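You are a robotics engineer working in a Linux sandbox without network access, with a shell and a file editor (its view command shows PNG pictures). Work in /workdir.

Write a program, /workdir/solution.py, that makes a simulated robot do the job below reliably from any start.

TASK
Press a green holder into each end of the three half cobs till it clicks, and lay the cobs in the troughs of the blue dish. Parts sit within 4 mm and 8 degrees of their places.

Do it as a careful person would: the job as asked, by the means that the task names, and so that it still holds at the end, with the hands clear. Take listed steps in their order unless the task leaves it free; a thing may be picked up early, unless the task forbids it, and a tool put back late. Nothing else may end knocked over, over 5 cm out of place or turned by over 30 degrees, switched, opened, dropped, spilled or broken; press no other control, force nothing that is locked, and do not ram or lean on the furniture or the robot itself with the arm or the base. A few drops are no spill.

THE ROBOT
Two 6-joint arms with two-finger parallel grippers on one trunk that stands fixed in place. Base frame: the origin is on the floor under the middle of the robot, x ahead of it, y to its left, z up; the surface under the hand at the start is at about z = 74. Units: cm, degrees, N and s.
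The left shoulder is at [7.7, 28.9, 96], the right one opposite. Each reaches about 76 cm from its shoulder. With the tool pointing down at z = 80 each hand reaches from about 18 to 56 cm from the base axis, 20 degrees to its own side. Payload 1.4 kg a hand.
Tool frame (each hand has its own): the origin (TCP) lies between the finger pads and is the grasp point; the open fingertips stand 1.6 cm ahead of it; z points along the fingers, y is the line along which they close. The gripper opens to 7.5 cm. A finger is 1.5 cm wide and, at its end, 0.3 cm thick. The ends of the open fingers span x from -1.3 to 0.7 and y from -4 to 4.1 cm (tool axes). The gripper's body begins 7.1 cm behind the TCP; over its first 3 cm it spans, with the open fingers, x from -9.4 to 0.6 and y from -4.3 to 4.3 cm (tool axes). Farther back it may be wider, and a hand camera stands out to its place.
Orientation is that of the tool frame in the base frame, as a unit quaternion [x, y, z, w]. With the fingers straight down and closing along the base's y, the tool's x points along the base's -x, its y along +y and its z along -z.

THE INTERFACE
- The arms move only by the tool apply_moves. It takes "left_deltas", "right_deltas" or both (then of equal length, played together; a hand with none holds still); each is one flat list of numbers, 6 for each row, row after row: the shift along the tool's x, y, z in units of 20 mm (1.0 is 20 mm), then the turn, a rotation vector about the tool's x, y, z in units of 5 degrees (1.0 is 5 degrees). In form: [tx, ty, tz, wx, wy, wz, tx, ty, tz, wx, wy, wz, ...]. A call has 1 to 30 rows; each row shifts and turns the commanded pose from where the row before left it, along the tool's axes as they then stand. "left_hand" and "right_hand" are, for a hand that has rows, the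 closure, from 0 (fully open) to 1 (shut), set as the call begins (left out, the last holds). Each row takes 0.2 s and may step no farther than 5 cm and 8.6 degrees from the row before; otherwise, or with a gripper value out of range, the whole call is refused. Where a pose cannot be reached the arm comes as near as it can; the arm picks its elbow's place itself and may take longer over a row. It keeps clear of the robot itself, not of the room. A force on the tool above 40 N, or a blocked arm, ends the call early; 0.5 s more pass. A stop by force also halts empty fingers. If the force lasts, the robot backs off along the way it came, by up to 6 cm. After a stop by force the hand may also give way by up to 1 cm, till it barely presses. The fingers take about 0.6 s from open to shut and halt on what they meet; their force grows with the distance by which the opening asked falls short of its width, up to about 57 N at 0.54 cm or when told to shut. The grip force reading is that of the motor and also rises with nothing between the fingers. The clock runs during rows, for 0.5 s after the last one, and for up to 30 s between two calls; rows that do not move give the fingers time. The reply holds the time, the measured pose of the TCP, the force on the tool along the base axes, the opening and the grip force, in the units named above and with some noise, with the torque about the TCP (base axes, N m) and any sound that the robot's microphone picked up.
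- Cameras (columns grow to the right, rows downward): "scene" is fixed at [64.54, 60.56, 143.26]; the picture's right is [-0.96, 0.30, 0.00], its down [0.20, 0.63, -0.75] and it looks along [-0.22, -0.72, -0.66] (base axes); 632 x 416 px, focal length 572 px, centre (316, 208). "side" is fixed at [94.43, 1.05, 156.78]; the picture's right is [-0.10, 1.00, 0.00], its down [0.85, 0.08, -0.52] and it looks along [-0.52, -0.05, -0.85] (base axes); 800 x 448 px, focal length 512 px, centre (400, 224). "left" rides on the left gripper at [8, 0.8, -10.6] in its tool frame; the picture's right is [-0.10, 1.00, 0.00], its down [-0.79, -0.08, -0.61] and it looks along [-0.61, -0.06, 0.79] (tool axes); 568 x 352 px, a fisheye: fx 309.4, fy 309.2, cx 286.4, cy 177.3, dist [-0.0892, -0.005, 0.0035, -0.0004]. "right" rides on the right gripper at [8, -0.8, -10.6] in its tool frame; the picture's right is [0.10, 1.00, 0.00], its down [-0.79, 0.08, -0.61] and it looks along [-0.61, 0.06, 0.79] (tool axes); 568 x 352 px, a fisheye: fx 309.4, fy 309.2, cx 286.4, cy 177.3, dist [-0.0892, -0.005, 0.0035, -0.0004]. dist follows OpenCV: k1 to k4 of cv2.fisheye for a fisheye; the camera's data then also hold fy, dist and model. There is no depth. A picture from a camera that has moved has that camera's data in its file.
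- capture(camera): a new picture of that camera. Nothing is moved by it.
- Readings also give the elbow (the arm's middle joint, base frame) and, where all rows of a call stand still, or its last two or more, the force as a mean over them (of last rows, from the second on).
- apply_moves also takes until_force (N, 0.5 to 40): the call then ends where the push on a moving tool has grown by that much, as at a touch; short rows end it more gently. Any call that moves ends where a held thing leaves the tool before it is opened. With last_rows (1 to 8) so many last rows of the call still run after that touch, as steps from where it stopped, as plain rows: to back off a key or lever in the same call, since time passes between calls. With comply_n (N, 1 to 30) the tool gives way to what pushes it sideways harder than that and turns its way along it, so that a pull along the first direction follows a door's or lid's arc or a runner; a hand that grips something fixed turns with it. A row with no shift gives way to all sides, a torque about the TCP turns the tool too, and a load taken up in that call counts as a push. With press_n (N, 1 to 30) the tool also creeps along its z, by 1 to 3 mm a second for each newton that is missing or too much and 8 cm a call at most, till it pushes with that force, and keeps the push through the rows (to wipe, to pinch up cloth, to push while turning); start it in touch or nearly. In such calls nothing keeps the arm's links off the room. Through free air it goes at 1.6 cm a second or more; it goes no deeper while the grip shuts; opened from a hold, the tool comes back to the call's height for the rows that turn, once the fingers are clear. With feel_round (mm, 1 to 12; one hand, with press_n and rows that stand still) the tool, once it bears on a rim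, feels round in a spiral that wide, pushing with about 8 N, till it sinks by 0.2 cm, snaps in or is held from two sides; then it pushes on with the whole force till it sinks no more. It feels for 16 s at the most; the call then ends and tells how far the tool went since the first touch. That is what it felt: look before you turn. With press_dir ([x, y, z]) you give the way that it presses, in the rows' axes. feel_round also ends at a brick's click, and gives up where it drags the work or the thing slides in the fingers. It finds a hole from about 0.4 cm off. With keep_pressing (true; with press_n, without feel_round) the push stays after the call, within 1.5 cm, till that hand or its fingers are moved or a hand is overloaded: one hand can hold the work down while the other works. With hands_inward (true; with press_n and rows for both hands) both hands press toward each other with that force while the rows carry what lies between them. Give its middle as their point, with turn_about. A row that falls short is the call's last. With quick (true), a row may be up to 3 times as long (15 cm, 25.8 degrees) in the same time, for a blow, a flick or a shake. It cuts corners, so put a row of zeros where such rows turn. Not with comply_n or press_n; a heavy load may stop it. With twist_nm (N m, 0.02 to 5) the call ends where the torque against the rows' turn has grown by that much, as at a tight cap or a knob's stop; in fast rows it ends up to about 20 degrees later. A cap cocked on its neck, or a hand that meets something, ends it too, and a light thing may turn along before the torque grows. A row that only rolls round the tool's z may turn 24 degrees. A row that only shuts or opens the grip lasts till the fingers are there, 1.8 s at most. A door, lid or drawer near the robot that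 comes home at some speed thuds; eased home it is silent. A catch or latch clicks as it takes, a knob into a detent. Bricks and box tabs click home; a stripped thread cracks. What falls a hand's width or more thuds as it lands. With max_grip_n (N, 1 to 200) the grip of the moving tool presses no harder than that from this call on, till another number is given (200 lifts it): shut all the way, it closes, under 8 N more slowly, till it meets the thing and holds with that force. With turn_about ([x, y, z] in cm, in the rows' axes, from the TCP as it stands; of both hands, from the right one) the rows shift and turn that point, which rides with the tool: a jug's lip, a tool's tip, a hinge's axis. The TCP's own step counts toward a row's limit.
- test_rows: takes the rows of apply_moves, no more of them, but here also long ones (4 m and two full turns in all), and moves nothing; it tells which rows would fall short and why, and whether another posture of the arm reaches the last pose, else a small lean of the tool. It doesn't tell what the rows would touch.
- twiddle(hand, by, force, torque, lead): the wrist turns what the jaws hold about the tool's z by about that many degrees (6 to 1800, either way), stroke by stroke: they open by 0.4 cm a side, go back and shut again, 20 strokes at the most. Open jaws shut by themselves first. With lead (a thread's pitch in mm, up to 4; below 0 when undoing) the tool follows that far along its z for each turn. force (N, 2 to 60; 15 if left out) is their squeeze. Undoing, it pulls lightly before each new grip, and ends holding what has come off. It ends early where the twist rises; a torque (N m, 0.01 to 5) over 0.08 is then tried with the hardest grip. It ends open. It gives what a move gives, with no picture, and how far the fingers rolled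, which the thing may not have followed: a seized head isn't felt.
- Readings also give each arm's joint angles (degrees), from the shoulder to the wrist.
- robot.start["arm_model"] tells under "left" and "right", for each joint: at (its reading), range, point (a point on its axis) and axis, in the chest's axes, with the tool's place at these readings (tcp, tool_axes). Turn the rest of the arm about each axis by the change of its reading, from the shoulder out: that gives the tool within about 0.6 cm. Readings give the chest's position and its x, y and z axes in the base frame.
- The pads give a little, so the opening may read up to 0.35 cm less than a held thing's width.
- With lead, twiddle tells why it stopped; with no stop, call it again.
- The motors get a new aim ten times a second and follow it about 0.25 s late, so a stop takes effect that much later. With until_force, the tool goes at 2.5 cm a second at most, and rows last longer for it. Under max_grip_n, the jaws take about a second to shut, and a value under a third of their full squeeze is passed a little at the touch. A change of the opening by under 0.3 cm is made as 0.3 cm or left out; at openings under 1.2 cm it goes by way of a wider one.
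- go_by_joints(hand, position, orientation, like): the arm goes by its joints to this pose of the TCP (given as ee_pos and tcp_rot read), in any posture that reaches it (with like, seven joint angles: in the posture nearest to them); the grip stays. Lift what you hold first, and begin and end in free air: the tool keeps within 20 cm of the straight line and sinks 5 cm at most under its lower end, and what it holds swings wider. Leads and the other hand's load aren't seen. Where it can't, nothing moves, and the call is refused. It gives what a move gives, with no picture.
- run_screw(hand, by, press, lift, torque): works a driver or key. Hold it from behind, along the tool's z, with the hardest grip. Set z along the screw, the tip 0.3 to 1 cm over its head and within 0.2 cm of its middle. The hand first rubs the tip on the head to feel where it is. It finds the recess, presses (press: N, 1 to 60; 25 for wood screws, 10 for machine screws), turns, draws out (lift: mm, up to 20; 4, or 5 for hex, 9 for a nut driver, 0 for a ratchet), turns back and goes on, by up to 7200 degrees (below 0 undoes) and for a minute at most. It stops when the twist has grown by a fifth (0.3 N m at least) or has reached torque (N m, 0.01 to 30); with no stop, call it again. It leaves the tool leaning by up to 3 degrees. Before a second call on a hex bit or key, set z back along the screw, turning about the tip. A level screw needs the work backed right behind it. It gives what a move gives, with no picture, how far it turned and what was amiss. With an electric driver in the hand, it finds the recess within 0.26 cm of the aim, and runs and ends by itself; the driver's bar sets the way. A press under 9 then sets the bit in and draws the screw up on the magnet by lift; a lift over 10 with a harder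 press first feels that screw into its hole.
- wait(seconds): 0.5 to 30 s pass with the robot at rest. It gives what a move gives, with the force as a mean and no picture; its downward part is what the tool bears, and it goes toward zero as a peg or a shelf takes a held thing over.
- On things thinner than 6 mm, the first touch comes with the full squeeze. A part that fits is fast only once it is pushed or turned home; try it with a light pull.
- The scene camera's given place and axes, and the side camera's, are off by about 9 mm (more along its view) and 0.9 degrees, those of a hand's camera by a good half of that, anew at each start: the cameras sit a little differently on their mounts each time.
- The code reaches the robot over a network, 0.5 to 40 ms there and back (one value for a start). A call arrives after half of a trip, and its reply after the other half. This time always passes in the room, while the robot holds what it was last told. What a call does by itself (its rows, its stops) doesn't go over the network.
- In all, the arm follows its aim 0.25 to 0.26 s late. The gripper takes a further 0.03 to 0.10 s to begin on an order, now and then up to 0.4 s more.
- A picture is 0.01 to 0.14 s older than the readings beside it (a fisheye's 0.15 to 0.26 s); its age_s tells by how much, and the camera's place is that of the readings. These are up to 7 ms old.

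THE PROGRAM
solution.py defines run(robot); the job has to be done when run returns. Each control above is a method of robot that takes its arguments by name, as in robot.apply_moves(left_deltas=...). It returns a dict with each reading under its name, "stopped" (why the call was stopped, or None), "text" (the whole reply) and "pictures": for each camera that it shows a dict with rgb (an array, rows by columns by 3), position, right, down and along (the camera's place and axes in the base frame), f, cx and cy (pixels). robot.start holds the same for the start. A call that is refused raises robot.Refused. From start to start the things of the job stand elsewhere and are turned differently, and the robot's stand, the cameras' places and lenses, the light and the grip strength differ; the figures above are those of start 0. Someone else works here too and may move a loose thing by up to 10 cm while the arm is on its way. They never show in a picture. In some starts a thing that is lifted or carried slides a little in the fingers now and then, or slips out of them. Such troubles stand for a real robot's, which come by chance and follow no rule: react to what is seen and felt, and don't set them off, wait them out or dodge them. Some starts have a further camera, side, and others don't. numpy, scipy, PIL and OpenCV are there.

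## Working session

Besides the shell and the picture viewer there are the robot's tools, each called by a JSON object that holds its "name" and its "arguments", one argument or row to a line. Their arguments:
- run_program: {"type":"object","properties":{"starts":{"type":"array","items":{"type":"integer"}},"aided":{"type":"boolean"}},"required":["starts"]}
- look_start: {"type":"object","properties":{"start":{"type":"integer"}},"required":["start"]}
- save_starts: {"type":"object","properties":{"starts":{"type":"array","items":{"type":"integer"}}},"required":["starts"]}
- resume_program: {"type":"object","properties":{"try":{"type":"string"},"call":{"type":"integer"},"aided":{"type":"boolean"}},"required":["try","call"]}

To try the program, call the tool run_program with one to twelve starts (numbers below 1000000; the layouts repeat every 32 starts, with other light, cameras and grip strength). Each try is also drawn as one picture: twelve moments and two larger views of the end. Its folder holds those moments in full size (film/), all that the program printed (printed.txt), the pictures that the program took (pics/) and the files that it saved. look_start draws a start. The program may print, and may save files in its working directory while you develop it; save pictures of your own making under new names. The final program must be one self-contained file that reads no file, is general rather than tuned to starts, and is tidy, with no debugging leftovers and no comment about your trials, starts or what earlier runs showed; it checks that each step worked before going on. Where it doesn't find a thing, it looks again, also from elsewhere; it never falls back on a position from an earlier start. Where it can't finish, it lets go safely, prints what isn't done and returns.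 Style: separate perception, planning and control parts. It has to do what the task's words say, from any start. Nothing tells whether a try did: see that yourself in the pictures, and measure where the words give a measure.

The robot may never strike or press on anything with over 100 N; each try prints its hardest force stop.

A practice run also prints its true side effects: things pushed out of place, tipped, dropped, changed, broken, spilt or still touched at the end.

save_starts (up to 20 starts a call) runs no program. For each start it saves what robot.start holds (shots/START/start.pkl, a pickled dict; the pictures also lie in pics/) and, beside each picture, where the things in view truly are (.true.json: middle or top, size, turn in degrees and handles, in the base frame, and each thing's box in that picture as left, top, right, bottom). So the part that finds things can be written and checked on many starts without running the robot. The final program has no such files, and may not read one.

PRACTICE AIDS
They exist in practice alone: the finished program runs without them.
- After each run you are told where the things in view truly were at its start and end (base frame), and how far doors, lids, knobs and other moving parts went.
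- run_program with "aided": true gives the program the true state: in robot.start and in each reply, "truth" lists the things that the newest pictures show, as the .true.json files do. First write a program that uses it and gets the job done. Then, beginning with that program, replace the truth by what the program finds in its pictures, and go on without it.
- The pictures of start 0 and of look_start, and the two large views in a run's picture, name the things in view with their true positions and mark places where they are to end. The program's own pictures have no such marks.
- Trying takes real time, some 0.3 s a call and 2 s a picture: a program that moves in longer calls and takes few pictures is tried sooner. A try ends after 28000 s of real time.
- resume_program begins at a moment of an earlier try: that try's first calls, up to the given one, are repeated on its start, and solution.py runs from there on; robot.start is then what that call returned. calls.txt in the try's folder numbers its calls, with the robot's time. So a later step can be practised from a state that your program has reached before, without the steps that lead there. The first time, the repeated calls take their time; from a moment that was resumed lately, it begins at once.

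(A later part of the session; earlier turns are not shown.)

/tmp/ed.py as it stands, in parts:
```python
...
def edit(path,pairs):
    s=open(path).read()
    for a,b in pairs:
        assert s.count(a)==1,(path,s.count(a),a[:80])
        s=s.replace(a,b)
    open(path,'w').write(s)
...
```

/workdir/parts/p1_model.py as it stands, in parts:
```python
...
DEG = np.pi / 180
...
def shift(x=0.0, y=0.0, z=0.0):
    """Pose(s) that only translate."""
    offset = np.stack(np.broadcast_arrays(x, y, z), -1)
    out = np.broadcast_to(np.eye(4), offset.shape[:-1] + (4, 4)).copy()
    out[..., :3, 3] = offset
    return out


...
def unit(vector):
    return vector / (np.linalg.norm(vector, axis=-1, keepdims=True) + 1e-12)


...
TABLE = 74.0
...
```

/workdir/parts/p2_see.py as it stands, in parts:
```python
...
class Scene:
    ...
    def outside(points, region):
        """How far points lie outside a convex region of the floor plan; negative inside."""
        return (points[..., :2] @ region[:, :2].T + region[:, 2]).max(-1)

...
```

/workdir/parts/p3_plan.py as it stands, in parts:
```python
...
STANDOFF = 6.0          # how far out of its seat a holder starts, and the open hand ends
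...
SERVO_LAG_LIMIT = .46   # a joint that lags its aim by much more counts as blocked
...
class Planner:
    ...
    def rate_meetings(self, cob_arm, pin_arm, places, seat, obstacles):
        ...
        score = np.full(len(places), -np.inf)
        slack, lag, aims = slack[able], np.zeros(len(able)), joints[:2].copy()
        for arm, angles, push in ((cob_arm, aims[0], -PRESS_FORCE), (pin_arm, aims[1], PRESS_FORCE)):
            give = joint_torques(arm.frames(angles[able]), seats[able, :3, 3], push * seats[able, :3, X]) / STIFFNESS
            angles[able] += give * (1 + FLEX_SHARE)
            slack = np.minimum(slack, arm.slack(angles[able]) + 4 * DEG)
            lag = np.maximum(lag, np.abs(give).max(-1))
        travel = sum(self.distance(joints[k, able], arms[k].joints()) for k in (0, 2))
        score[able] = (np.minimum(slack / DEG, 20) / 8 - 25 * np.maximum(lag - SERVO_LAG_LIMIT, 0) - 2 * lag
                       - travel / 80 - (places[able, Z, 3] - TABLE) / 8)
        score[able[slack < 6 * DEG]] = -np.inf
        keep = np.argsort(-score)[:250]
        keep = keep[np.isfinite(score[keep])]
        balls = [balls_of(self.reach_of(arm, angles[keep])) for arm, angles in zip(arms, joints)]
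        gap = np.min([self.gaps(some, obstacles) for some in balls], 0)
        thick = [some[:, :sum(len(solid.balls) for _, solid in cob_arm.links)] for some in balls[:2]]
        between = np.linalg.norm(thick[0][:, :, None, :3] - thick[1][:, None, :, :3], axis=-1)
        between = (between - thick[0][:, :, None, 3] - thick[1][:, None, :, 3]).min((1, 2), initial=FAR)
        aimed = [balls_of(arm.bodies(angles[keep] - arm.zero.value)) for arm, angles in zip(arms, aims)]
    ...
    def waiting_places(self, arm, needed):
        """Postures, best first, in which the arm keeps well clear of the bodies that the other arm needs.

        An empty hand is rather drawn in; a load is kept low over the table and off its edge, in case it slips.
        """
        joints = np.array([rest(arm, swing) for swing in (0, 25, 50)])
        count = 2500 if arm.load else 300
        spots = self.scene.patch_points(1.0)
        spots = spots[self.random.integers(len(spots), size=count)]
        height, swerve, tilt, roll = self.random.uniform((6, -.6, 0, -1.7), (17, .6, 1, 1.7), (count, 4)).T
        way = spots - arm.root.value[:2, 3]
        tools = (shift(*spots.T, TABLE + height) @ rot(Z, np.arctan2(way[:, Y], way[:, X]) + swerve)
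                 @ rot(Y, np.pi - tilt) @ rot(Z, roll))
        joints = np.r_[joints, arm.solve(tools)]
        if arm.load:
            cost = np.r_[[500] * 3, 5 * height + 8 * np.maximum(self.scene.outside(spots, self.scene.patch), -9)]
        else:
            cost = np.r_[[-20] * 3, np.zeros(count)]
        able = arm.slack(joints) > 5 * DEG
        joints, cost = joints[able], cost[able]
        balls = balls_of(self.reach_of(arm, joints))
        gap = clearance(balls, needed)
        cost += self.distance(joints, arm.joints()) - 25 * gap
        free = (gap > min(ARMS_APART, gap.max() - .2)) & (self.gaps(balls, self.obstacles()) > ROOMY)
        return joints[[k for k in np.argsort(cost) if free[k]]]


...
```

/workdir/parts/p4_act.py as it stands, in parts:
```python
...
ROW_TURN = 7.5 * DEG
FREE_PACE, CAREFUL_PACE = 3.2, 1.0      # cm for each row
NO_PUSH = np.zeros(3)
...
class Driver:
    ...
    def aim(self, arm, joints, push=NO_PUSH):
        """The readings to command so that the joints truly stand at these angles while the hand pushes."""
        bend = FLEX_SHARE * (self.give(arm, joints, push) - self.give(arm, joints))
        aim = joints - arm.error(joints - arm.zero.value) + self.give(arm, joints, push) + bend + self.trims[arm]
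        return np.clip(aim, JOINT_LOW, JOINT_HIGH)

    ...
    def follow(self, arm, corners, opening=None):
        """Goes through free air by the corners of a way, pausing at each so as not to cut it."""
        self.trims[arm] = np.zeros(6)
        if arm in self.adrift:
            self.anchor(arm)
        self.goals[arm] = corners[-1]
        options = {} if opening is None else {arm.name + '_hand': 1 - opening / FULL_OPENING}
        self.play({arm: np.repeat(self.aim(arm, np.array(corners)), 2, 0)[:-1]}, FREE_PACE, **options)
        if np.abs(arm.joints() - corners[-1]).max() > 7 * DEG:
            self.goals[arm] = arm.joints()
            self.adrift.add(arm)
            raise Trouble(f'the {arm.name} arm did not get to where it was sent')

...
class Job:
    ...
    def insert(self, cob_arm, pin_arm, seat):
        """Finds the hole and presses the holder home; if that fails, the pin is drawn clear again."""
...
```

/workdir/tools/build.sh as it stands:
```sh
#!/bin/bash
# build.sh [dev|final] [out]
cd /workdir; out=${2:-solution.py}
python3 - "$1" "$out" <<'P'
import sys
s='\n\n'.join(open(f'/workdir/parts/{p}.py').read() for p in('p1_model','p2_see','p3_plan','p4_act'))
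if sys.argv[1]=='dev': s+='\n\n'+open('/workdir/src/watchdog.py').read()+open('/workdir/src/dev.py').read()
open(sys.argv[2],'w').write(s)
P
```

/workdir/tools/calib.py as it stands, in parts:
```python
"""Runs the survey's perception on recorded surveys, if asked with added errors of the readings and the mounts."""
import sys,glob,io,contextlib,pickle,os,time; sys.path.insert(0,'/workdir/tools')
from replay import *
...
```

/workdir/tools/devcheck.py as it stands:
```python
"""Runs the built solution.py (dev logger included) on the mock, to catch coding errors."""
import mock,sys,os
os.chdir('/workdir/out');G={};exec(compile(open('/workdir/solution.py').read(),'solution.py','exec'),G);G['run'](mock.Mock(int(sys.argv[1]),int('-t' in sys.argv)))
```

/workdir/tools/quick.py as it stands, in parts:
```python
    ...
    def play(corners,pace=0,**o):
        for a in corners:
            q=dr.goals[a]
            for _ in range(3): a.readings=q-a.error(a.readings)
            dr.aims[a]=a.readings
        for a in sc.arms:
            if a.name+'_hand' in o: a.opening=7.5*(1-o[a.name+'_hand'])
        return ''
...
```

```bash
cd /workdir && cp -r parts src/parts_v7 && python3 - <<'E'
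import sys
sys.path.insert(0,'/workdir/tools'); from ed import *
edit(P3,[("""        score[able] = (np.minimum(slack / DEG, 20) / 8 - 25 * np.maximum(lag - SERVO_LAG_LIMIT, 0) - 2 * lag
                       - travel / 80 - (places[able, Z, 3] - TABLE) / 8)
""","""        overhang = sum(np.maximum(self.scene.outside(poses[able, :3, 3], self.scene.patch) + 4, 0)
                       for poses in (places, seats @ shift(-STANDOFF)))
        score[able] = (np.minimum(slack / DEG, 20) / 8 - 25 * np.maximum(lag - SERVO_LAG_LIMIT, 0) - 2 * lag
                       - travel / 80 - (places[able, Z, 3] - TABLE) / 8 - overhang / 10)
""")])
edit(P4,[("FREE_PACE, CAREFUL_PACE = 3.2, 1.0      # cm for each row","FREE_PACE, LOADED_PACE, CAREFUL_PACE = 3.2, 2.2, 1.0      # cm for each row"),
("""        self.play({arm: np.repeat(self.aim(arm, np.array(corners)), 2, 0)[:-1]}, FREE_PACE, **options)
""","""        pace = LOADED_PACE if arm.load else FREE_PACE
        self.play({arm: np.repeat(self.aim(arm, np.array(corners)), 2, 0)[:-1]}, pace, **options)
""")])
E
cd tools; export OMP_NUM_THREADS=1 OPENBLAS_NUM_THREADS=1; (timeout 560 python3 quick.py $(seq 0 15) -m > /tmp/q1.txt 2>&1 &  timeout 560 python3 quick.py $(seq 16 31) -m > /tmp/q2.txt 2>&1; wait); cat /tmp/q1.txt /tmp/q2.txt
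```

```text
0 OK 17s {'dr': 2, 'ca': 6, 'se': 0} cobs L R R L {}
1 OK 13s {'dr': 1, 'ca': 2, 'se': 0} cobs R R L {}
2 OK 18s {'dr': 2, 'ca': 6, 'se': 0} cobs L R R R {}
3 OK 19s {'dr': 2, 'ca': 5, 'se': 0} cobs L L R R L {}
4 OK 18s {'dr': 1, 'ca': 5, 'se': 0} cobs R R L {}
5 OK 14s {'dr': 1, 'ca': 6, 'se': 0} cobs L R R L {}
6 OK 18s {'dr': 2, 'ca': 6, 'se': 0} cobs L R R R {}
7 OK 14s {'dr': 1, 'ca': 4, 'se': 0} cobs R R L {}
8 OK 12s {'dr': 0, 'ca': 5, 'se': 0} cobs R R L {} caLl:h-2/24
9 OK 11s {'dr': 1, 'ca': 4, 'se': 0} cobs R R L {}
10 OK 15s {'dr': 1, 'ca': 5, 'se': 0} cobs R R L {}
11 OK 11s {'dr': 0, 'ca': 3, 'se': 0} cobs R L L R {}
12 OK 15s {'dr': 0, 'ca': 5, 'se': 0} cobs R R L {}
13 OK 13s {'dr': 0, 'ca': 6, 'se': 0} cobs L L L {} prLr:h39/26 prLr:h39/26 prLr:h39/27 prLr:h39/26 prLr:h7/11
14 OK 12s {'dr': 0, 'ca': 6, 'se': 0} cobs L L L {}
15 OK 31s {'dr': 3, 'ca': 7, 'se': 1} cobs R R L R {}
16 OK 10s {'dr': 0, 'ca': 4, 'se': 0} cobs R R L {}
17 OK 14s {'dr': 1, 'ca': 6, 'se': 0} cobs L R R L {}
18 OK 14s {'dr': 0, 'ca': 6, 'se': 0} cobs L L L {} prLr:h38/26 prLr:h38/26
19 OK 12s {'dr': 2, 'ca': 4, 'se': 0} cobs L R L R {}
20 OK 26s {'dr': 2, 'ca': 9, 'se': 2} cobs L R R L L {}
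21 OK 16s {'dr': 1, 'ca': 5, 'se': 0} cobs R R L {}
22 OK 11s {'dr': 0, 'ca': 6, 'se': 0} cobs L L L {} caLl:h4/9 prLr:h3/9
23 OK 22s {'dr': 1, 'ca': 6, 'se': 1} cobs R R L L {}
24 OK 17s {'dr': 1, 'ca': 7, 'se': 0} cobs L R R L {}
25 OK 17s {'dr': 2, 'ca': 5, 'se': 0} cobs L R R L {}
26 OK 19s {'dr': 3, 'ca': 9, 'se': 2} cobs L L L R R L L {}
27 OK 17s {'dr': 1, 'ca': 6, 'se': 1} cobs L R R L R {} taRl:c3/9
28 OK 21s {'dr': 2, 'ca': 6, 'se': 0} cobs L L R R L {}
29 OK 19s {'dr': 1, 'ca': 6, 'se': 0} cobs R R L {} caLl:h0/20
30 OK 10s {'dr': 0, 'ca': 4, 'se': 0} cobs R R L {}
31 OK 13s {'dr': 0, 'ca': 7, 'se': 0} cobs L L L L {} prLr:h42/26 prLr:h42/26 prLr:h5/10 prLr:h42/26 prLr:h42/26
```

```bash
cd /workdir && python3 - <<'E'
import sys
sys.path.insert(0,'/workdir/tools'); from ed import *
edit(P3,[("""        spots = spots[self.random.integers(len(spots), size=count)]
        height,""","""        spots = spots[self.random.integers(len(spots), size=count)]
        spots[::4] += self.random.uniform(0, 20, (len(spots[::4]), 1)) * unit(arm.root.value[:2, 3] - spots[::4])
        height,""")])
E
cd tools; export OMP_NUM_THREADS=1 OPENBLAS_NUM_THREADS=1; (timeout 560 python3 quick.py 13 14 18 0 15 -m > /tmp/q1.txt 2>&1 &  timeout 560 python3 quick.py 22 31 20 26 27 -m > /tmp/q2.txt 2>&1; wait); cat /tmp/q1.txt /tmp/q2.txt; grep -n "def map_patch" -A42 ../parts/p2_see.py
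```

```text
13 OK 12s {'dr': 0, 'ca': 6, 'se': 0} cobs L L L {} prLr:h5/10 prLr:h6/14 prLr:h9/12
14 OK 12s {'dr': 0, 'ca': 6, 'se': 0} cobs L L L {}
18 OK 13s {'dr': 0, 'ca': 6, 'se': 0} cobs L L L {} prLl:c-10/21 prLr:h2/26 laLl:c-10/21
0 OK 13s {'dr': 2, 'ca': 6, 'se': 0} cobs L R R L {} prRl:h-3/21
15 OK 26s {'dr': 3, 'ca': 7, 'se': 1} cobs R R L R {}
22 OK 14s {'dr': 0, 'ca': 6, 'se': 0} cobs L L L {} prLr:h4/19 prLr:h7/12
31 OK 14s {'dr': 0, 'ca': 8, 'se': 1} cobs L L L L {'the hands cannot meet with these grips': 1} prLr:h5/20 prLr:h4/9 prLr:h5/14 prLl:c-7/22 prLr:h5/17 laLl:c-7/22
20 OK 24s {'dr': 2, 'ca': 9, 'se': 2} cobs L R R L L {}
26 OK 17s {'dr': 3, 'ca': 9, 'se': 2} cobs L L L R R L L {}
27 OK 14s {'dr': 1, 'ca': 6, 'se': 1} cobs L R R L R {} prRl:h4/13
722:    def map_patch(self):
723-        """The table surely spans the places where things have lain; the arms stay near that patch and the robot."""
724-        lying = balls_of([body for thing in self.things if thing.arm is None for body in thing.bodies()])
725-        rim = lathe([(0, 1)], 8)[:, 1:]
726-        points = np.r_[self.footprints, (lying[:, None, :2] + rim * lying[:, None, 3:]).reshape(-1, 2)]
727-        hull = ConvexHull(points)
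728-        self.footprints, self.patch = points[hull.vertices], hull.equations
729-        self.all_seen |= not self.missing
730-        around = (self.footprints[:, None] + 13 * rim).reshape(-1, 2)
731-        self.fence = ConvexHull(np.r_[around, grid((-25, 40), (-52, 52))]).equations
732-
733-    def find_leaflet(self, pictures):
734-        """Walls off the leaflet that leans back behind the dish, at the plane on which the pictures agree best."""
735-        base = self.dish_ahead()
736-        options = grid(np.arange(11.5, 21, .5), np.arange(-14, 15, 2) * DEG)
737-        feet = base @ shift(y=options[:, 0]) @ rot(Z, options[:, 1])
738-        sheet = transform(feet @ rot(X, -LEAFLET_LEAN), grid(np.arange(-17, 17, .8), [0], np.arange(2, 22, .8)))
739-        middle = sheet[len(sheet) // 2]
740-        total, squares, views = np.zeros((3,) + sheet.shape[:2])
741-        for picture in pictures:
742-            screen = [body for bodies in picture.robot.values() for body in bodies]
743-            seen = picture.within(picture.pixels(middle)) & ~hidden(picture.pose[:3, 3], middle, screen, 1)
744-            ink = cv2.GaussianBlur(np.log(picture.light), None, 1.5)
745-            ink = sample(ink - cv2.GaussianBlur(ink, None, 12), picture.pixels(sheet[:, seen])).clip(-.3, .3)
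746-            total[:, seen] += ink
747-            squares[:, seen] += ink ** 2
748-            views[:, seen] += 1
749-        agreement = (total ** 2 - squares).sum(1) / ((squares * (views - 1)).sum(1) + 1e-6)
750-        self.wall_off(feet[agreement.argmax()] if agreement.max() > .25 else base @ shift(y=options[0, 0]))
751-
752-    def wall_off(self, foot):
753-        """Forbids the room behind the leaflet's foot, and beside it behind the farthest part."""
754-        lying = transform(inverse(foot), balls_of([body for thing in self.things for body in thing.bodies()]))
755-        self.fixtures = []
756-        for span in ((-80, -18), (-18, 18), (18, 80)):
757-            before = lying[(lying[:, X] > span[0] - 2) & (lying[:, X] < span[1] + 2)]
758-            back = (before[:, Y] + before[:, 3]).max(initial=-1.5) + 1
759-            self.fixtures.append((box(span, (0, 60), (-40, 36)), foot @ shift(y=back) @ rot(X, -LEAFLET_LEAN)))
760-
761-
762-def read_pose(reply, arm):
763-    """The tool's pose as the robot reports it."""
764-    pose = shift(*reply[arm.name + '_ee_pos'])
```

```bash
cd /workdir && tools/build.sh dev && cd tools && export OMP_NUM_THREADS=1 OPENBLAS_NUM_THREADS=1; (timeout 400 python3 devcheck.py 13 > /tmp/d1.txt 2>&1 & timeout 400 python3 devcheck.py 20 > /tmp/d2.txt 2>&1; wait); tail -n 8 /tmp/d1.txt /tmp/d2.txt | cut -c1-300; cat ../src/watchdog.py; wc ../src/dev.py
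```

```text
==> /tmp/d1.txt <==
cpu 55 snaps 5 ['Done.']

==> /tmp/d2.txt <==
cpu 64 snaps 6 ['Done.']
import os as _os, threading as _th, time as _time
def _watchdog(limit):
    def bark():
        _time.sleep(limit); print('WATCHDOG', flush=True); _os._exit(3)
    _th.Thread(target=bark, daemon=True).start()
  85  592 4833 ../src/dev.py
```

{"name": "run_program", "arguments": {
  "starts": [75,84,85,86,87,88,89,90,91,92,93,95],
  "aided": true
}}

```text
start 75: the program ran to its end; ended at 710 s after 445 calls; force stops 0; side effects: none; picture: runs/029_start75/film.png
truly, at the start (base frame, cm): corn dish middle [50.0, -8.7, 75.0], turned -133.0 degrees; half corn cob middle [54.8, 15.9, 76.2], turned -127.0 degrees; half corn cob middle [39.3, 7.1, 76.2], turned 66.0 degrees; half corn cob middle [26.5, -3.8, 76.2], turned -118.0 degrees; corn holder middle [45.6, 15.8, 74.9], turned -137.0 degrees; corn holder middle [61.0, -1.0, 74.9], turned -90.0 degrees; corn holder middle [63.0, 9.4, 74.9], turned -153.0 degrees; corn holder middle [31.9, -12.4, 74.9], turned -34.0 degrees; corn holder middle [37.5, -18.1, 74.9], turned 0.0 degrees; corn holder middle [43.2, -27.1, 74.9], turned 79.0 degrees; crooked bamboo piece middle [16.1, -24.0, 75.0], turned -45.0 degrees; zigzag bamboo piece middle [24.3, -33.4, 75.0], turned -133.0 degrees; tee bamboo piece middle [13.4, -35.8, 75.0], turned -47.0 degrees; leaflet middle [65.5, -24.5, 87.3], turned -135.0 degrees; thick bamboo piece middle [21.6, -43.9, 75.0], turned 41.0 degrees
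truly, at the end (base frame, cm): corn dish middle [50.0, -8.7, 75.0], turned -133.0 degrees; half corn cob middle [49.9, -8.6, 76.9], turned -133.0 degrees; half corn cob middle [54.8, -13.1, 76.9], turned 47.0 degrees; half corn cob middle [45.0, -4.2, 77.0], turned 47.0 degrees; corn holder middle [50.5, -17.6, 76.9], turned -43.0 degrees; corn holder middle [45.7, -13.1, 76.9], turned -43.0 degrees; corn holder middle [59.1, -8.6, 76.9], turned 137.0 degrees; corn holder middle [40.7, -8.7, 77.0], turned 137.0 degrees; corn holder middle [54.2, -4.1, 76.9], turned -43.0 degrees; corn holder middle [49.2, 0.3, 77.0], turned 137.0 degrees; zigzag bamboo piece middle [24.3, -33.4, 75.0], turned -133.0 degrees; crooked bamboo piece middle [16.1, -24.0, 75.0], turned -45.0 degrees; thick bamboo piece middle [21.6, -43.9, 75.0], turned 41.0 degrees; tee bamboo piece middle [13.4, -35.8, 75.0], turned -47.0 degrees; leaflet middle [65.5, -24.5, 87.3], turned -135.0 degrees; iron frame middle [7.4, -51.3, 74.9], turned -135.0 degrees
cpu 34 snaps 6 ['Done.']

start 84: the program ran to its end; ended at 1026 s after 662 calls; force stops 0; side effects: none; picture: runs/029_start84/film.png
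truly, at the start (base frame, cm): corn dish middle [61.6, 6.3, 75.0], turned -137.0 degrees; half corn cob middle [56.0, 25.5, 76.2], turned -104.0 degrees; half corn cob middle [45.1, 14.9, 76.2], turned -144.0 degrees; half corn cob middle [34.8, -0.4, 76.2], turned 25.0 degrees; corn holder middle [69.4, 24.3, 74.9], turned -112.0 degrees; corn holder middle [68.7, 14.3, 74.9], turned -39.0 degrees; corn holder middle [74.4, 18.9, 74.9], turned -167.0 degrees; corn holder middle [55.6, -9.5, 74.9], turned -18.0 degrees; corn holder middle [48.8, -6.7, 74.9], turned 48.0 degrees; corn holder middle [45.5, -16.1, 74.9], turned 46.0 degrees; leaflet middle [33.7, -56.3, 87.3], turned -135.0 degrees; thick bamboo piece middle [32.2, -33.3, 75.0], turned 41.0 degrees; iron frame middle [18.0, -40.7, 74.9], turned -135.0 degrees; tee bamboo piece middle [24.0, -25.2, 75.0], turned -47.0 degrees; zigzag bamboo piece middle [34.9, -22.8, 75.0], turned -133.0 degrees; notched bamboo piece middle [10.3, -54.4, 75.0], turned -42.0 degrees
truly, at the end (base frame, cm): corn dish middle [61.5, 6.3, 75.0], turned -137.0 degrees; half corn cob middle [61.4, 6.1, 76.9], turned -137.0 degrees; half corn cob middle [65.9, 1.5, 77.0], turned -137.0 degrees; half corn cob middle [57.0, 11.2, 76.9], turned -137.0 degrees; corn holder middle [56.8, 1.8, 76.9], turned -47.0 degrees; corn holder middle [61.5, 15.4, 76.9], turned -47.0 degrees; corn holder middle [65.9, 10.3, 76.9], turned -47.0 degrees; corn holder middle [52.4, 6.9, 76.9], turned 133.0 degrees; corn holder middle [70.5, 5.7, 77.0], turned -47.0 degrees; corn holder middle [61.4, -2.7, 77.0], turned 133.0 degrees; thick bamboo piece middle [32.2, -33.3, 75.0], turned 41.0 degrees; zigzag bamboo piece middle [34.9,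 -22.8, 75.0], turned -133.0 degrees; tee bamboo piece middle [24.0, -25.2, 75.0], turned -47.0 degrees; crooked bamboo piece middle [26.7, -13.4, 75.0], turned -45.0 degrees; iron frame middle [18.0, -40.7, 74.9], turned -135.0 degrees; leaflet middle [33.7, -56.3, 87.3], turned -135.0 degrees
cpu 61 snaps 6 ['Trouble: stopped in row 6 (left hand): the held thing left the tool; t', 'Done.']

start 85: the program ran to its end; ended at 709 s after 451 calls; force stops 0; side effects: none; picture: runs/029_start85/film.png
truly, at the start (base frame, cm): corn dish middle [51.6, -3.7, 75.0], turned -133.0 degrees; half corn cob middle [55.4, 21.2, 76.2], turned 6.0 degrees; half corn cob middle [38.4, 6.5, 76.2], turned -135.0 degrees; half corn cob middle [28.6, -6.1, 76.2], turned -136.0 degrees; corn holder middle [69.5, 13.8, 74.9], turned -112.0 degrees; corn holder middle [57.7, 8.7, 74.9], turned -41.0 degrees; corn holder middle [65.1, 4.0, 74.9], turned -156.0 degrees; corn holder middle [47.7, -16.2, 74.9], turned -34.0 degrees; corn holder middle [35.4, -11.4, 74.9], turned 17.0 degrees; corn holder middle [39.1, -18.8, 74.9], turned 29.0 degrees; crooked bamboo piece middle [19.6, -20.4, 75.0], turned -45.0 degrees; zigzag bamboo piece middle [27.8, -29.9, 75.0], turned -133.0 degrees; tee bamboo piece middle [17.0, -32.2, 75.0], turned -47.0 degrees; thick bamboo piece middle [25.1, -40.4, 75.0], turned 41.0 degrees
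truly, at the end (base frame, cm): corn dish middle [51.7, -3.7, 75.0], turned -134.0 degrees; half corn cob middle [46.8, 0.8, 76.9], turned 46.0 degrees; half corn cob middle [56.5, -8.3, 77.0], turned -134.0 degrees; half corn cob middle [51.5, -3.7, 76.9], turned -134.0 degrees; corn holder middle [47.2, -8.3, 76.9], turned -43.0 degrees; corn holder middle [60.8, -3.8, 77.0], turned -43.0 degrees; corn holder middle [42.5, -3.7, 76.9], turned 136.0 degrees; corn holder middle [51.1, 5.3, 76.9], turned 136.0 degrees; corn holder middle [52.2, -12.8, 76.9], turned -43.0 degrees; corn holder middle [55.8, 0.8, 76.9], turned -43.0 degrees; zigzag bamboo piece middle [27.8, -29.9, 75.0], turned -133.0 degrees; thick bamboo piece middle [25.1, -40.4, 75.0], turned 41.0 degrees; tee bamboo piece middle [17.0, -32.2, 75.0], turned -47.0 degrees; crooked bamboo piece middle [19.6, -20.4, 75.0], turned -45.0 degrees; leaflet middle [26.6, -63.4, 87.3], turned -135.0 degrees; iron frame middle [11.0, -47.7, 74.9], turned -135.0 degrees
cpu 47 snaps 6 ['Trouble: stopped in row 8 (right hand): the held thing left the tool; ', 'Done.']

start 86: the program ran to its end; ended at 850 s after 542 calls; force stops 0; side effects: none; picture: runs/029_start86/film.png
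truly, at the start (base frame, cm): corn dish middle [46.3, 39.0, 75.0], turned -90.0 degrees; half corn cob middle [28.9, 53.7, 76.2], turned 163.0 degrees; half corn cob middle [28.6, 41.1, 76.2], turned -109.0 degrees; half corn cob middle [29.5, 19.9, 76.2], turned -167.0 degrees; corn holder middle [40.1, 60.5, 74.9], turned -54.0 degrees; corn holder middle [50.2, 52.9, 74.9], turned 9.0 degrees; corn holder middle [53.4, 63.0, 74.9], turned -107.0 degrees; corn holder middle [46.5, 28.2, 74.9], turned 20.0 degrees; corn holder middle [48.6, 12.0, 74.9], turned 77.0 degrees; corn holder middle [50.5, 20.6, 74.9], turned 75.0 degrees; crooked bamboo piece middle [33.3, 4.4, 75.0], turned 0.0 degrees; hooked bamboo piece middle [29.3, -4.5, 75.0], turned -86.0 degrees; tee bamboo piece middle [39.8, -5.8, 75.0], turned -2.0 degrees; long bamboo piece middle [32.1, -14.8, 75.0], turned -87.0 degrees; zigzag bamboo piece middle [45.8, 3.5, 75.0], turned -88.0 degrees; thick bamboo piece middle [51.3, -5.8, 75.0], turned 86.0 degrees
truly, at the end (base frame, cm): corn dish middle [46.3, 39.0, 75.0], turned -90.0 degrees; half corn cob middle [46.4, 39.0, 76.9], turned -90.0 degrees; half corn cob middle [52.9, 39.1, 76.9], turned -90.0 degrees; half corn cob middle [39.8, 39.1, 76.9], turned -90.0 degrees; corn holder middle [39.8, 32.9, 76.9], turned 180.0 degrees; corn holder middle [46.4, 45.2, 76.9], turned 180.0 degrees; corn holder middle [39.8, 45.3, 76.9], turned 180.0 degrees; corn holder middle [46.4, 32.8, 76.9], turned 180.0 degrees; corn holder middle [53.0, 45.3, 76.9], turned 180.0 degrees; corn holder middle [52.9, 32.9, 76.9], turned 180.0 degrees; square bamboo piece middle [31.0, -28.2, 75.0], turned -82.0 degrees; stepped bamboo piece middle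 [38.8, -36.2, 75.0], turned -93.0 degrees; long bamboo piece middle [32.1, -14.8, 75.0], turned -87.0 degrees; iron frame middle [46.5, -21.0, 74.9], turned -90.0 degrees; notched bamboo piece middle [50.8, -36.2, 75.0], turned 3.0 degrees; hooked bamboo piece middle [29.3, -4.5, 75.0], turned -86.0 degrees
cpu 46 snaps 6 ['Trouble: a holder is not where it was', 'Trouble: stopped in row 6 (right hand): the held thing left the tool; ', 'Done.']

start 87: the program ran to its end; ended at 860 s after 542 calls; force stops 0; side effects: none; picture: runs/029_start87/film.png
truly, at the start (base frame, cm): corn dish middle [53.7, -10.6, 75.0], turned -134.0 degrees; half corn cob middle [53.6, 12.2, 76.2], turned -150.0 degrees; half corn cob middle [39.7, 1.3, 76.2], turned 47.0 degrees; half corn cob middle [28.1, -10.6, 76.2], turned 141.0 degrees; corn holder middle [65.7, 5.7, 74.9], turned -146.0 degrees; corn holder middle [65.4, -4.7, 74.9], turned -43.0 degrees; corn holder middle [73.4, -0.6, 74.9], turned -171.0 degrees; corn holder middle [41.1, -16.0, 74.9], turned -18.0 degrees; corn holder middle [33.7, -21.7, 74.9], turned 27.0 degrees; corn holder middle [48.1, -25.5, 74.9], turned 92.0 degrees; crooked bamboo piece middle [19.6, -27.5, 75.0], turned -45.0 degrees; zigzag bamboo piece middle [27.8, -37.0, 75.0], turned -133.0 degrees; tee bamboo piece middle [17.0, -39.3, 75.0], turned -47.0 degrees; thick bamboo piece middle [25.1, -47.4, 75.0], turned 41.0 degrees; leaflet middle [69.1, -28.1, 87.3], turned -135.0 degrees
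truly, at the end (base frame, cm): corn dish middle [53.7, -10.6, 75.0], turned -134.0 degrees; half corn cob middle [49.1, -6.0, 76.9], turned 46.0 degrees; half corn cob middle [53.6, -10.6, 76.9], turned 46.0 degrees; half corn cob middle [58.4, -15.2, 76.9], turned 46.0 degrees; corn holder middle [54.1, -19.6, 76.9], turned -44.0 degrees; corn holder middle [62.7, -10.7, 76.9], turned -44.0 degrees; corn holder middle [53.4, -1.5, 76.9], turned -44.0 degrees; corn holder middle [58.0, -6.2, 76.9], turned -44.0 degrees; corn holder middle [49.3, -15.1, 76.9], turned -44.0 degrees; corn holder middle [44.7, -10.4, 76.9], turned 136.0 degrees; zigzag bamboo piece middle [27.8, -37.0, 75.0], turned -133.0 degrees; crooked bamboo piece middle [19.6, -27.5, 75.0], turned -45.0 degrees; tee bamboo piece middle [17.0, -39.3, 75.0], turned -47.0 degrees; thick bamboo piece middle [25.1, -47.4, 75.0], turned 41.0 degrees; leaflet middle [69.1, -28.1, 87.3], turned -135.0 degrees; iron frame middle [11.0, -54.8, 74.9], turned -135.0 degrees
cpu 48 snaps 6 ['Done.']

start 88: the program ran to its end; ended at 770 s after 482 calls; force stops 0; side effects: none; picture: runs/029_start88/film.png
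truly, at the start (base frame, cm): corn dish middle [53.4, -5.3, 75.0], turned -137.0 degrees; half corn cob middle [49.8, 18.3, 76.2], turned -19.0 degrees; half corn cob middle [39.4, 2.1, 76.2], turned -136.0 degrees; half corn cob middle [25.3, -8.4, 76.2], turned 149.0 degrees; corn holder middle [67.5, 13.0, 74.9], turned -144.0 degrees; corn holder middle [57.8, 8.7, 74.9], turned -50.0 degrees; corn holder middle [70.5, 3.5, 74.9], turned -136.0 degrees; corn holder middle [38.9, -11.1, 74.9], turned 2.0 degrees; corn holder middle [29.5, -18.3, 74.9], turned 30.0 degrees; corn holder middle [44.4, -17.8, 74.9], turned 70.0 degrees; crooked bamboo piece middle [19.6, -20.4, 75.0], turned -45.0 degrees; zigzag bamboo piece middle [27.8, -29.9, 75.0], turned -133.0 degrees; tee bamboo piece middle [17.0, -32.2, 75.0], turned -47.0 degrees; thick bamboo piece middle [25.1, -40.4, 75.0], turned 41.0 degrees; leaflet middle [69.1, -21.0, 87.3], turned -135.0 degrees
truly, at the end (base frame, cm): corn dish middle [53.4, -5.3, 75.0], turned -137.0 degrees; half corn cob middle [53.4, -5.2, 76.9], turned 43.0 degrees; half corn cob middle [57.8, -10.1, 76.9], turned -137.0 degrees; half corn cob middle [48.9, -0.6, 76.9], turned 43.0 degrees; corn holder middle [62.3, -5.9, 76.9], turned 133.0 degrees; corn holder middle [53.3, -14.4, 76.9], turned -47.0 degrees; corn holder middle [57.9, -1.0, 76.9], turned 133.0 degrees; corn holder middle [48.8, -9.5, 76.9], turned -47.0 degrees; corn holder middle [44.3, -4.8, 76.9], turned 134.0 degrees; corn holder middle [53.4, 3.7, 76.9], turned -47.0 degrees; zigzag bamboo piece middle [27.8, -29.9, 75.0], turned -133.0 degrees; thick bamboo piece middle [25.1, -40.4, 75.0], turned 41.0 degrees; crooked bamboo piece middle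 [19.6, -20.4, 75.0], turned -45.0 degrees; tee bamboo piece middle [17.0, -32.2, 75.0], turned -47.0 degrees; iron frame middle [11.0, -47.7, 74.9], turned -135.0 degrees; leaflet middle [26.6, -63.4, 87.3], turned -135.0 degrees
cpu 45 snaps 6 ['Done.']

start 89: the program ran to its end; ended at 852 s after 536 calls; force stops 0; side effects: none; picture: runs/029_start89/film.png
truly, at the start (base frame, cm): corn dish middle [55.4, -0.9, 75.0], turned -139.0 degrees; half corn cob middle [58.3, 25.3, 76.2], turned -160.0 degrees; half corn cob middle [44.0, 13.3, 76.2], turned -140.0 degrees; half corn cob middle [30.8, -1.8, 76.2], turned 9.0 degrees; corn holder middle [70.5, 14.4, 74.9], turned -111.0 degrees; corn holder middle [63.2, 13.1, 74.9], turned -53.0 degrees; corn holder middle [67.3, 6.3, 74.9], turned -167.0 degrees; corn holder middle [42.8, -9.1, 74.9], turned -19.0 degrees; corn holder middle [34.8, -17.7, 74.9], turned 5.0 degrees; corn holder middle [48.6, -12.6, 74.9], turned 53.0 degrees; crooked bamboo piece middle [23.1, -16.9, 75.0], turned -45.0 degrees; zigzag bamboo piece middle [31.3, -26.4, 75.0], turned -133.0 degrees; tee bamboo piece middle [20.5, -28.7, 75.0], turned -47.0 degrees; hooked bamboo piece middle [14.0, -20.4, 75.0], turned -131.0 degrees; thick bamboo piece middle [28.6, -36.8, 75.0], turned 41.0 degrees; leaflet middle [73.0, -16.0, 87.3], turned -136.0 degrees
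truly, at the end (base frame, cm): corn dish middle [55.4, -0.9, 75.0], turned -140.0 degrees; half corn cob middle [59.8, -5.8, 76.9], turned -139.0 degrees; half corn cob middle [55.4, -0.9, 76.9], turned -139.0 degrees; half corn cob middle [51.2, 4.2, 76.9], turned -139.0 degrees; corn holder middle [60.1, 3.1, 76.9], turned -49.0 degrees; corn holder middle [64.5, -1.8, 76.9], turned -49.0 degrees; corn holder middle [55.1, -9.9, 76.9], turned -49.0 degrees; corn holder middle [50.7, -5.0, 76.9], turned -49.0 degrees; corn holder middle [46.5, 0.2, 76.9], turned 131.0 degrees; corn holder middle [55.9, 8.2, 76.9], turned -49.0 degrees; zigzag bamboo piece middle [31.3, -26.4, 75.0], turned -133.0 degrees; thick bamboo piece middle [28.6, -36.8, 75.0], turned 41.0 degrees; tee bamboo piece middle [20.5, -28.7, 75.0], turned -47.0 degrees; crooked bamboo piece middle [23.1, -16.9, 75.0], turned -45.0 degrees; hooked bamboo piece middle [14.0, -20.4, 75.0], turned -131.0 degrees; long bamboo piece middle [8.7, -29.6, 75.0], turned -132.0 degrees
cpu 56 snaps 6 ['Done.']

start 90: the program ran to its end; ended at 984 s after 612 calls; force stops 0; side effects: none; picture: runs/029_start90/film.png
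truly, at the start (base frame, cm): corn dish middle [60.7, 3.5, 75.0], turned -140.0 degrees; half corn cob middle [61.7, 26.1, 76.2], turned -155.0 degrees; half corn cob middle [48.4, 18.4, 76.2], turned -148.0 degrees; half corn cob middle [34.1, -2.4, 76.2], turned 44.0 degrees; corn holder middle [73.5, 22.1, 74.9], turned -102.0 degrees; corn holder middle [69.1, 16.2, 74.9], turned -24.0 degrees; corn holder middle [75.2, 9.8, 74.9], turned -146.0 degrees; corn holder middle [47.4, -5.4, 74.9], turned -30.0 degrees; corn holder middle [43.4, -19.8, 74.9], turned -5.0 degrees; corn holder middle [57.7, -10.9, 74.9], turned 88.0 degrees; crooked bamboo piece middle [26.7, -13.4, 75.0], turned -45.0 degrees; zigzag bamboo piece middle [34.9, -22.8, 75.0], turned -133.0 degrees; tee bamboo piece middle [24.0, -25.2, 75.0], turned -47.0 degrees; hooked bamboo piece middle [17.5, -16.8, 75.0], turned -131.0 degrees; thick bamboo piece middle [32.2, -33.3, 75.0], turned 41.0 degrees; long bamboo piece middle [12.2, -26.1, 75.0], turned -132.0 degrees
truly, at the end (base frame, cm): corn dish middle [60.6, 3.6, 75.0], turned -140.0 degrees; half corn cob middle [60.7, 3.5, 77.0], turned 40.0 degrees; half corn cob middle [56.4, 8.7, 76.9], turned 40.0 degrees; half corn cob middle [64.9, -1.5, 77.0], turned 39.0 degrees; corn holder middle [65.4, 7.5, 76.9], turned 130.0 degrees; corn holder middle [61.1, 12.7, 76.9], turned 65.0 degrees; corn holder middle [56.0, -0.5, 76.9], turned -50.0 degrees; corn holder middle [60.0, -5.4, 76.9], turned 129.0 degrees; corn holder middle [69.8, 2.5, 76.9], turned 129.0 degrees; corn holder middle [51.6, 4.7, 76.9], turned -48.0 degrees; thick bamboo piece middle [32.2, -33.3, 75.0], turned 41.0 degrees; zigzag bamboo piece middle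 [34.9, -22.8, 75.0], turned -133.0 degrees; tee bamboo piece middle [24.0, -25.2, 75.0], turned -47.0 degrees; crooked bamboo piece middle [26.7, -13.4, 75.0], turned -45.0 degrees; leaflet middle [33.7, -56.3, 87.3], turned -135.0 degrees; iron frame middle [18.0, -40.7, 74.9], turned -135.0 degrees
cpu 54 snaps 6 ['Done.']

start 91: the program ran to its end; ended at 775 s after 486 calls; force stops 0; side effects: none; picture: runs/029_start91/film.png
truly, at the start (base frame, cm): corn dish middle [57.3, 1.6, 75.0], turned -144.0 degrees; half corn cob middle [56.5, 23.7, 76.2], turned -48.0 degrees; half corn cob middle [43.7, 12.3, 76.2], turned -150.0 degrees; half corn cob middle [32.0, -4.6, 76.2], turned -159.0 degrees; corn holder middle [70.9, 14.9, 74.9], turned -140.0 degrees; corn holder middle [63.2, 12.0, 74.9], turned -45.0 degrees; corn holder middle [65.3, 17.1, 74.9], turned 180.0 degrees; corn holder middle [51.8, -12.6, 74.9], turned -46.0 degrees; corn holder middle [37.8, -20.6, 74.9], turned 54.0 degrees; corn holder middle [43.2, -6.4, 74.9], turned 85.0 degrees; crooked bamboo piece middle [23.1, -16.9, 75.0], turned -45.0 degrees; zigzag bamboo piece middle [31.3, -26.4, 75.0], turned -133.0 degrees; tee bamboo piece middle [20.5, -28.7, 75.0], turned -47.0 degrees; hooked bamboo piece middle [14.0, -20.4, 75.0], turned -131.0 degrees; thick bamboo piece middle [28.6, -36.8, 75.0], turned 41.0 degrees; iron frame middle [14.5, -44.2, 74.9], turned -135.0 degrees
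truly, at the end (base frame, cm): corn dish middle [57.2, 1.5, 75.0], turned -145.0 degrees; half corn cob middle [57.2, 1.5, 76.9], turned 35.0 degrees; half corn cob middle [61.1, -4.0, 77.0], turned -145.0 degrees; half corn cob middle [53.6, 6.9, 77.0], turned -145.0 degrees; corn holder middle [62.3, 5.1, 76.9], turned 125.0 degrees; corn holder middle [48.5, 3.3, 77.0], turned 125.0 degrees; corn holder middle [66.2, -0.4, 76.9], turned 125.0 degrees; corn holder middle [58.7, 10.4, 77.0], turned -55.0 degrees; corn holder middle [52.1, -2.0, 76.9], turned -55.0 degrees; corn holder middle [56.0, -7.5, 76.9], turned -55.0 degrees; zigzag bamboo piece middle [31.3, -26.4, 75.0], turned -133.0 degrees; thick bamboo piece middle [28.6, -36.8, 75.0], turned 41.0 degrees; tee bamboo piece middle [20.5, -28.7, 75.0], turned -47.0 degrees; crooked bamboo piece middle [23.1, -16.9, 75.0], turned -45.0 degrees; hooked bamboo piece middle [14.0, -20.4, 75.0], turned -131.0 degrees; leaflet middle [30.2, -59.9, 87.3], turned -135.0 degrees
cpu 38 snaps 6 ['Done.']

start 92: the program ran to its end; ended at 1022 s after 670 calls; force stops 0; side effects: none; picture: runs/029_start92/film.png
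truly, at the start (base frame, cm): corn dish middle [56.2, -1.3, 75.0], turned -129.0 degrees; half corn cob middle [57.1, 22.3, 76.2], turned 107.0 degrees; half corn cob middle [44.5, 13.3, 76.2], turned -128.0 degrees; half corn cob middle [31.3, -3.7, 76.2], turned 35.0 degrees; corn holder middle [69.5, 18.1, 74.9], turned -114.0 degrees; corn holder middle [64.2, 6.4, 74.9], turned -52.0 degrees; corn holder middle [74.8, 12.9, 74.9], turned -140.0 degrees; corn holder middle [45.9, -9.9, 74.9], turned -5.0 degrees; corn holder middle [39.6, -15.4, 74.9], turned 44.0 degrees; corn holder middle [45.3, -22.0, 74.9], turned 91.0 degrees; crooked bamboo piece middle [23.1, -16.9, 75.0], turned -45.0 degrees; zigzag bamboo piece middle [31.3, -26.4, 75.0], turned -133.0 degrees; hooked bamboo piece middle [14.0, -20.4, 75.0], turned -131.0 degrees; tee bamboo piece middle [20.5, -28.7, 75.0], turned -47.0 degrees; thick bamboo piece middle [28.6, -36.8, 75.0], turned 41.0 degrees; leaflet middle [72.6, -17.4, 87.3], turned -135.0 degrees
truly, at the end (base frame, cm): corn dish middle [58.9, 5.4, 75.0], turned -130.0 degrees; half corn cob middle [53.6, 9.4, 76.9], turned -130.0 degrees; half corn cob middle [58.9, 5.4, 76.9], turned 50.0 degrees; half corn cob middle [63.8, 0.8, 76.9], turned 50.0 degrees; corn holder middle [59.8, -3.9, 76.9], turned -40.0 degrees; corn holder middle [55.0, 0.6, 76.9], turned 140.0 degrees; corn holder middle [67.8, 5.6, 76.9], turned -40.0 degrees; corn holder middle [49.6, 4.7, 76.9], turned 140.0 degrees; corn holder middle [57.6, 14.2, 76.9], turned -40.0 degrees; corn holder middle [62.9, 10.1, 76.9], turned 140.0 degrees; zigzag bamboo piece middle [31.3, -26.4, 75.0], turned -133.0 degrees; thick bamboo piece middle [28.6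, -36.8, 75.0], turned 41.0 degrees; tee bamboo piece middle [20.5, -28.7, 75.0], turned -47.0 degrees; crooked bamboo piece middle [23.1, -16.9, 75.0], turned -45.0 degrees; hooked bamboo piece middle [14.0, -20.4, 75.0], turned -131.0 degrees; leaflet middle [30.2, -59.9, 87.3], turned -135.0 degrees
cpu 63 snaps 6 ['Trouble: something is in the way of the left hand', 'Trouble: something is in the way of the right hand', 'Done.']

start 93: the program ran to its end; ended at 830 s after 532 calls; force stops 0; side effects: none; picture: runs/029_start93/film.png
truly, at the start (base frame, cm): corn dish middle [54.9, -3.3, 75.0], turned -138.0 degrees; half corn cob middle [52.0, 20.3, 76.2], turned 66.0 degrees; half corn cob middle [42.3, 8.1, 76.2], turned -118.0 degrees; half corn cob middle [25.2, -6.3, 76.2], turned -90.0 degrees; corn holder middle [58.2, 13.3, 74.9], turned -145.0 degrees; corn holder middle [60.5, 6.3, 74.9], turned -47.0 degrees; corn holder middle [70.9, 7.0, 74.9], turned -121.0 degrees; corn holder middle [45.8, -14.4, 74.9], turned -27.0 degrees; corn holder middle [34.0, -14.7, 74.9], turned 15.0 degrees; corn holder middle [42.4, -20.1, 74.9], turned 61.0 degrees; crooked bamboo piece middle [19.6, -20.4, 75.0], turned -45.0 degrees; zigzag bamboo piece middle [27.8, -29.9, 75.0], turned -133.0 degrees; tee bamboo piece middle [17.0, -32.2, 75.0], turned -47.0 degrees; thick bamboo piece middle [25.1, -40.4, 75.0], turned 41.0 degrees; leaflet middle [69.1, -21.0, 87.3], turned -135.0 degrees
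truly, at the end (base frame, cm): corn dish middle [51.0, -5.0, 75.0], turned -136.0 degrees; half corn cob middle [46.5, 0.0, 77.0], turned 44.0 degrees; half corn cob middle [50.8, -5.0, 77.0], turned -136.0 degrees; half corn cob middle [55.6, -9.8, 77.0], turned -136.0 degrees; corn holder middle [60.0, -5.6, 77.0], turned -46.0 degrees; corn holder middle [51.0, -14.1, 77.0], turned -46.0 degrees; corn holder middle [55.3, -0.7, 76.9], turned -46.0 degrees; corn holder middle [42.0, -4.3, 77.0], turned 134.0 degrees; corn holder middle [46.3, -9.3, 76.9], turned -46.0 degrees; corn holder middle [51.0, 4.3, 76.9], turned -46.0 degrees; zigzag bamboo piece middle [27.8, -29.9, 75.0], turned -133.0 degrees; thick bamboo piece middle [25.1, -40.4, 75.0], turned 41.0 degrees; tee bamboo piece middle [17.0, -32.2, 75.0], turned -47.0 degrees; crooked bamboo piece middle [19.6, -20.4, 75.0], turned -45.0 degrees; iron frame middle [11.0, -47.7, 74.9], turned -135.0 degrees; leaflet middle [26.6, -63.4, 87.3], turned -135.0 degrees
cpu 57 snaps 6 ['Trouble: the views of the parts do not agree', 'Done.']

start 95: the program ran to its end; ended at 762 s after 463 calls; force stops 0; side effects: none; picture: runs/029_start95/film.png
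truly, at the start (base frame, cm): corn dish middle [40.5, 43.1, 75.0], turned -90.0 degrees; half corn cob middle [25.3, 58.2, 76.2], turned -93.0 degrees; half corn cob middle [22.4, 42.7, 76.2], turned 119.0 degrees; half corn cob middle [25.0, 23.3, 76.2], turned 165.0 degrees; corn holder middle [40.0, 62.0, 74.9], turned -64.0 degrees; corn holder middle [33.6, 55.9, 74.9], turned 5.0 degrees; corn holder middle [45.9, 63.6, 74.9], turned -93.0 degrees; corn holder middle [36.0, 30.2, 74.9], turned 25.0 degrees; corn holder middle [39.8, 15.8, 74.9], turned 66.0 degrees; corn holder middle [47.0, 17.4, 74.9], turned 121.0 degrees; crooked bamboo piece middle [28.3, 4.4, 75.0], turned 0.0 degrees; hooked bamboo piece middle [24.3, -4.5, 75.0], turned -86.0 degrees; tee bamboo piece middle [34.8, -5.8, 75.0], turned -2.0 degrees; zigzag bamboo piece middle [40.8, 3.5, 75.0], turned -88.0 degrees; long bamboo piece middle [27.1, -14.8, 75.0], turned -87.0 degrees; thick bamboo piece middle [46.3, -5.8, 75.0], turned 86.0 degrees
truly, at the end (base frame, cm): corn dish middle [40.5, 43.1, 75.0], turned -90.0 degrees; half corn cob middle [47.2, 43.1, 76.9], turned -90.0 degrees; half corn cob middle [33.9, 43.1, 76.9], turned -90.0 degrees; half corn cob middle [40.6, 43.1, 76.9], turned -90.0 degrees; corn holder middle [33.9, 36.9, 76.9], turned 180.0 degrees; corn holder middle [40.6, 36.9, 76.9], turned 180.0 degrees; corn holder middle [33.9, 49.3, 76.9], turned 0.0 degrees; corn holder middle [47.1, 36.8, 76.9], turned 180.0 degrees; corn holder middle [40.6, 49.3, 76.9], turned 180.0 degrees; corn holder middle [47.2, 49.3, 76.9], turned 180.0 degrees; stepped bamboo piece middle [33.8, -36.2, 75.0], turned -93.0 degrees; square bamboo piece middle [26.0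, -28.2, 75.0], turned -82.0 degrees; iron frame middle [41.5, -21.0, 74.9], turned -90.0 degrees; notched bamboo piece middle [45.8, -36.2, 75.0], turned 3.0 degrees; long bamboo piece middle [27.1, -14.8, 75.0], turned -87.0 degrees; tee bamboo piece middle [34.8, -5.8, 75.0], turned -2.0 degrees
cpu 40 snaps 6 ['Trouble: a holder is not where it was', 'Done.']
```

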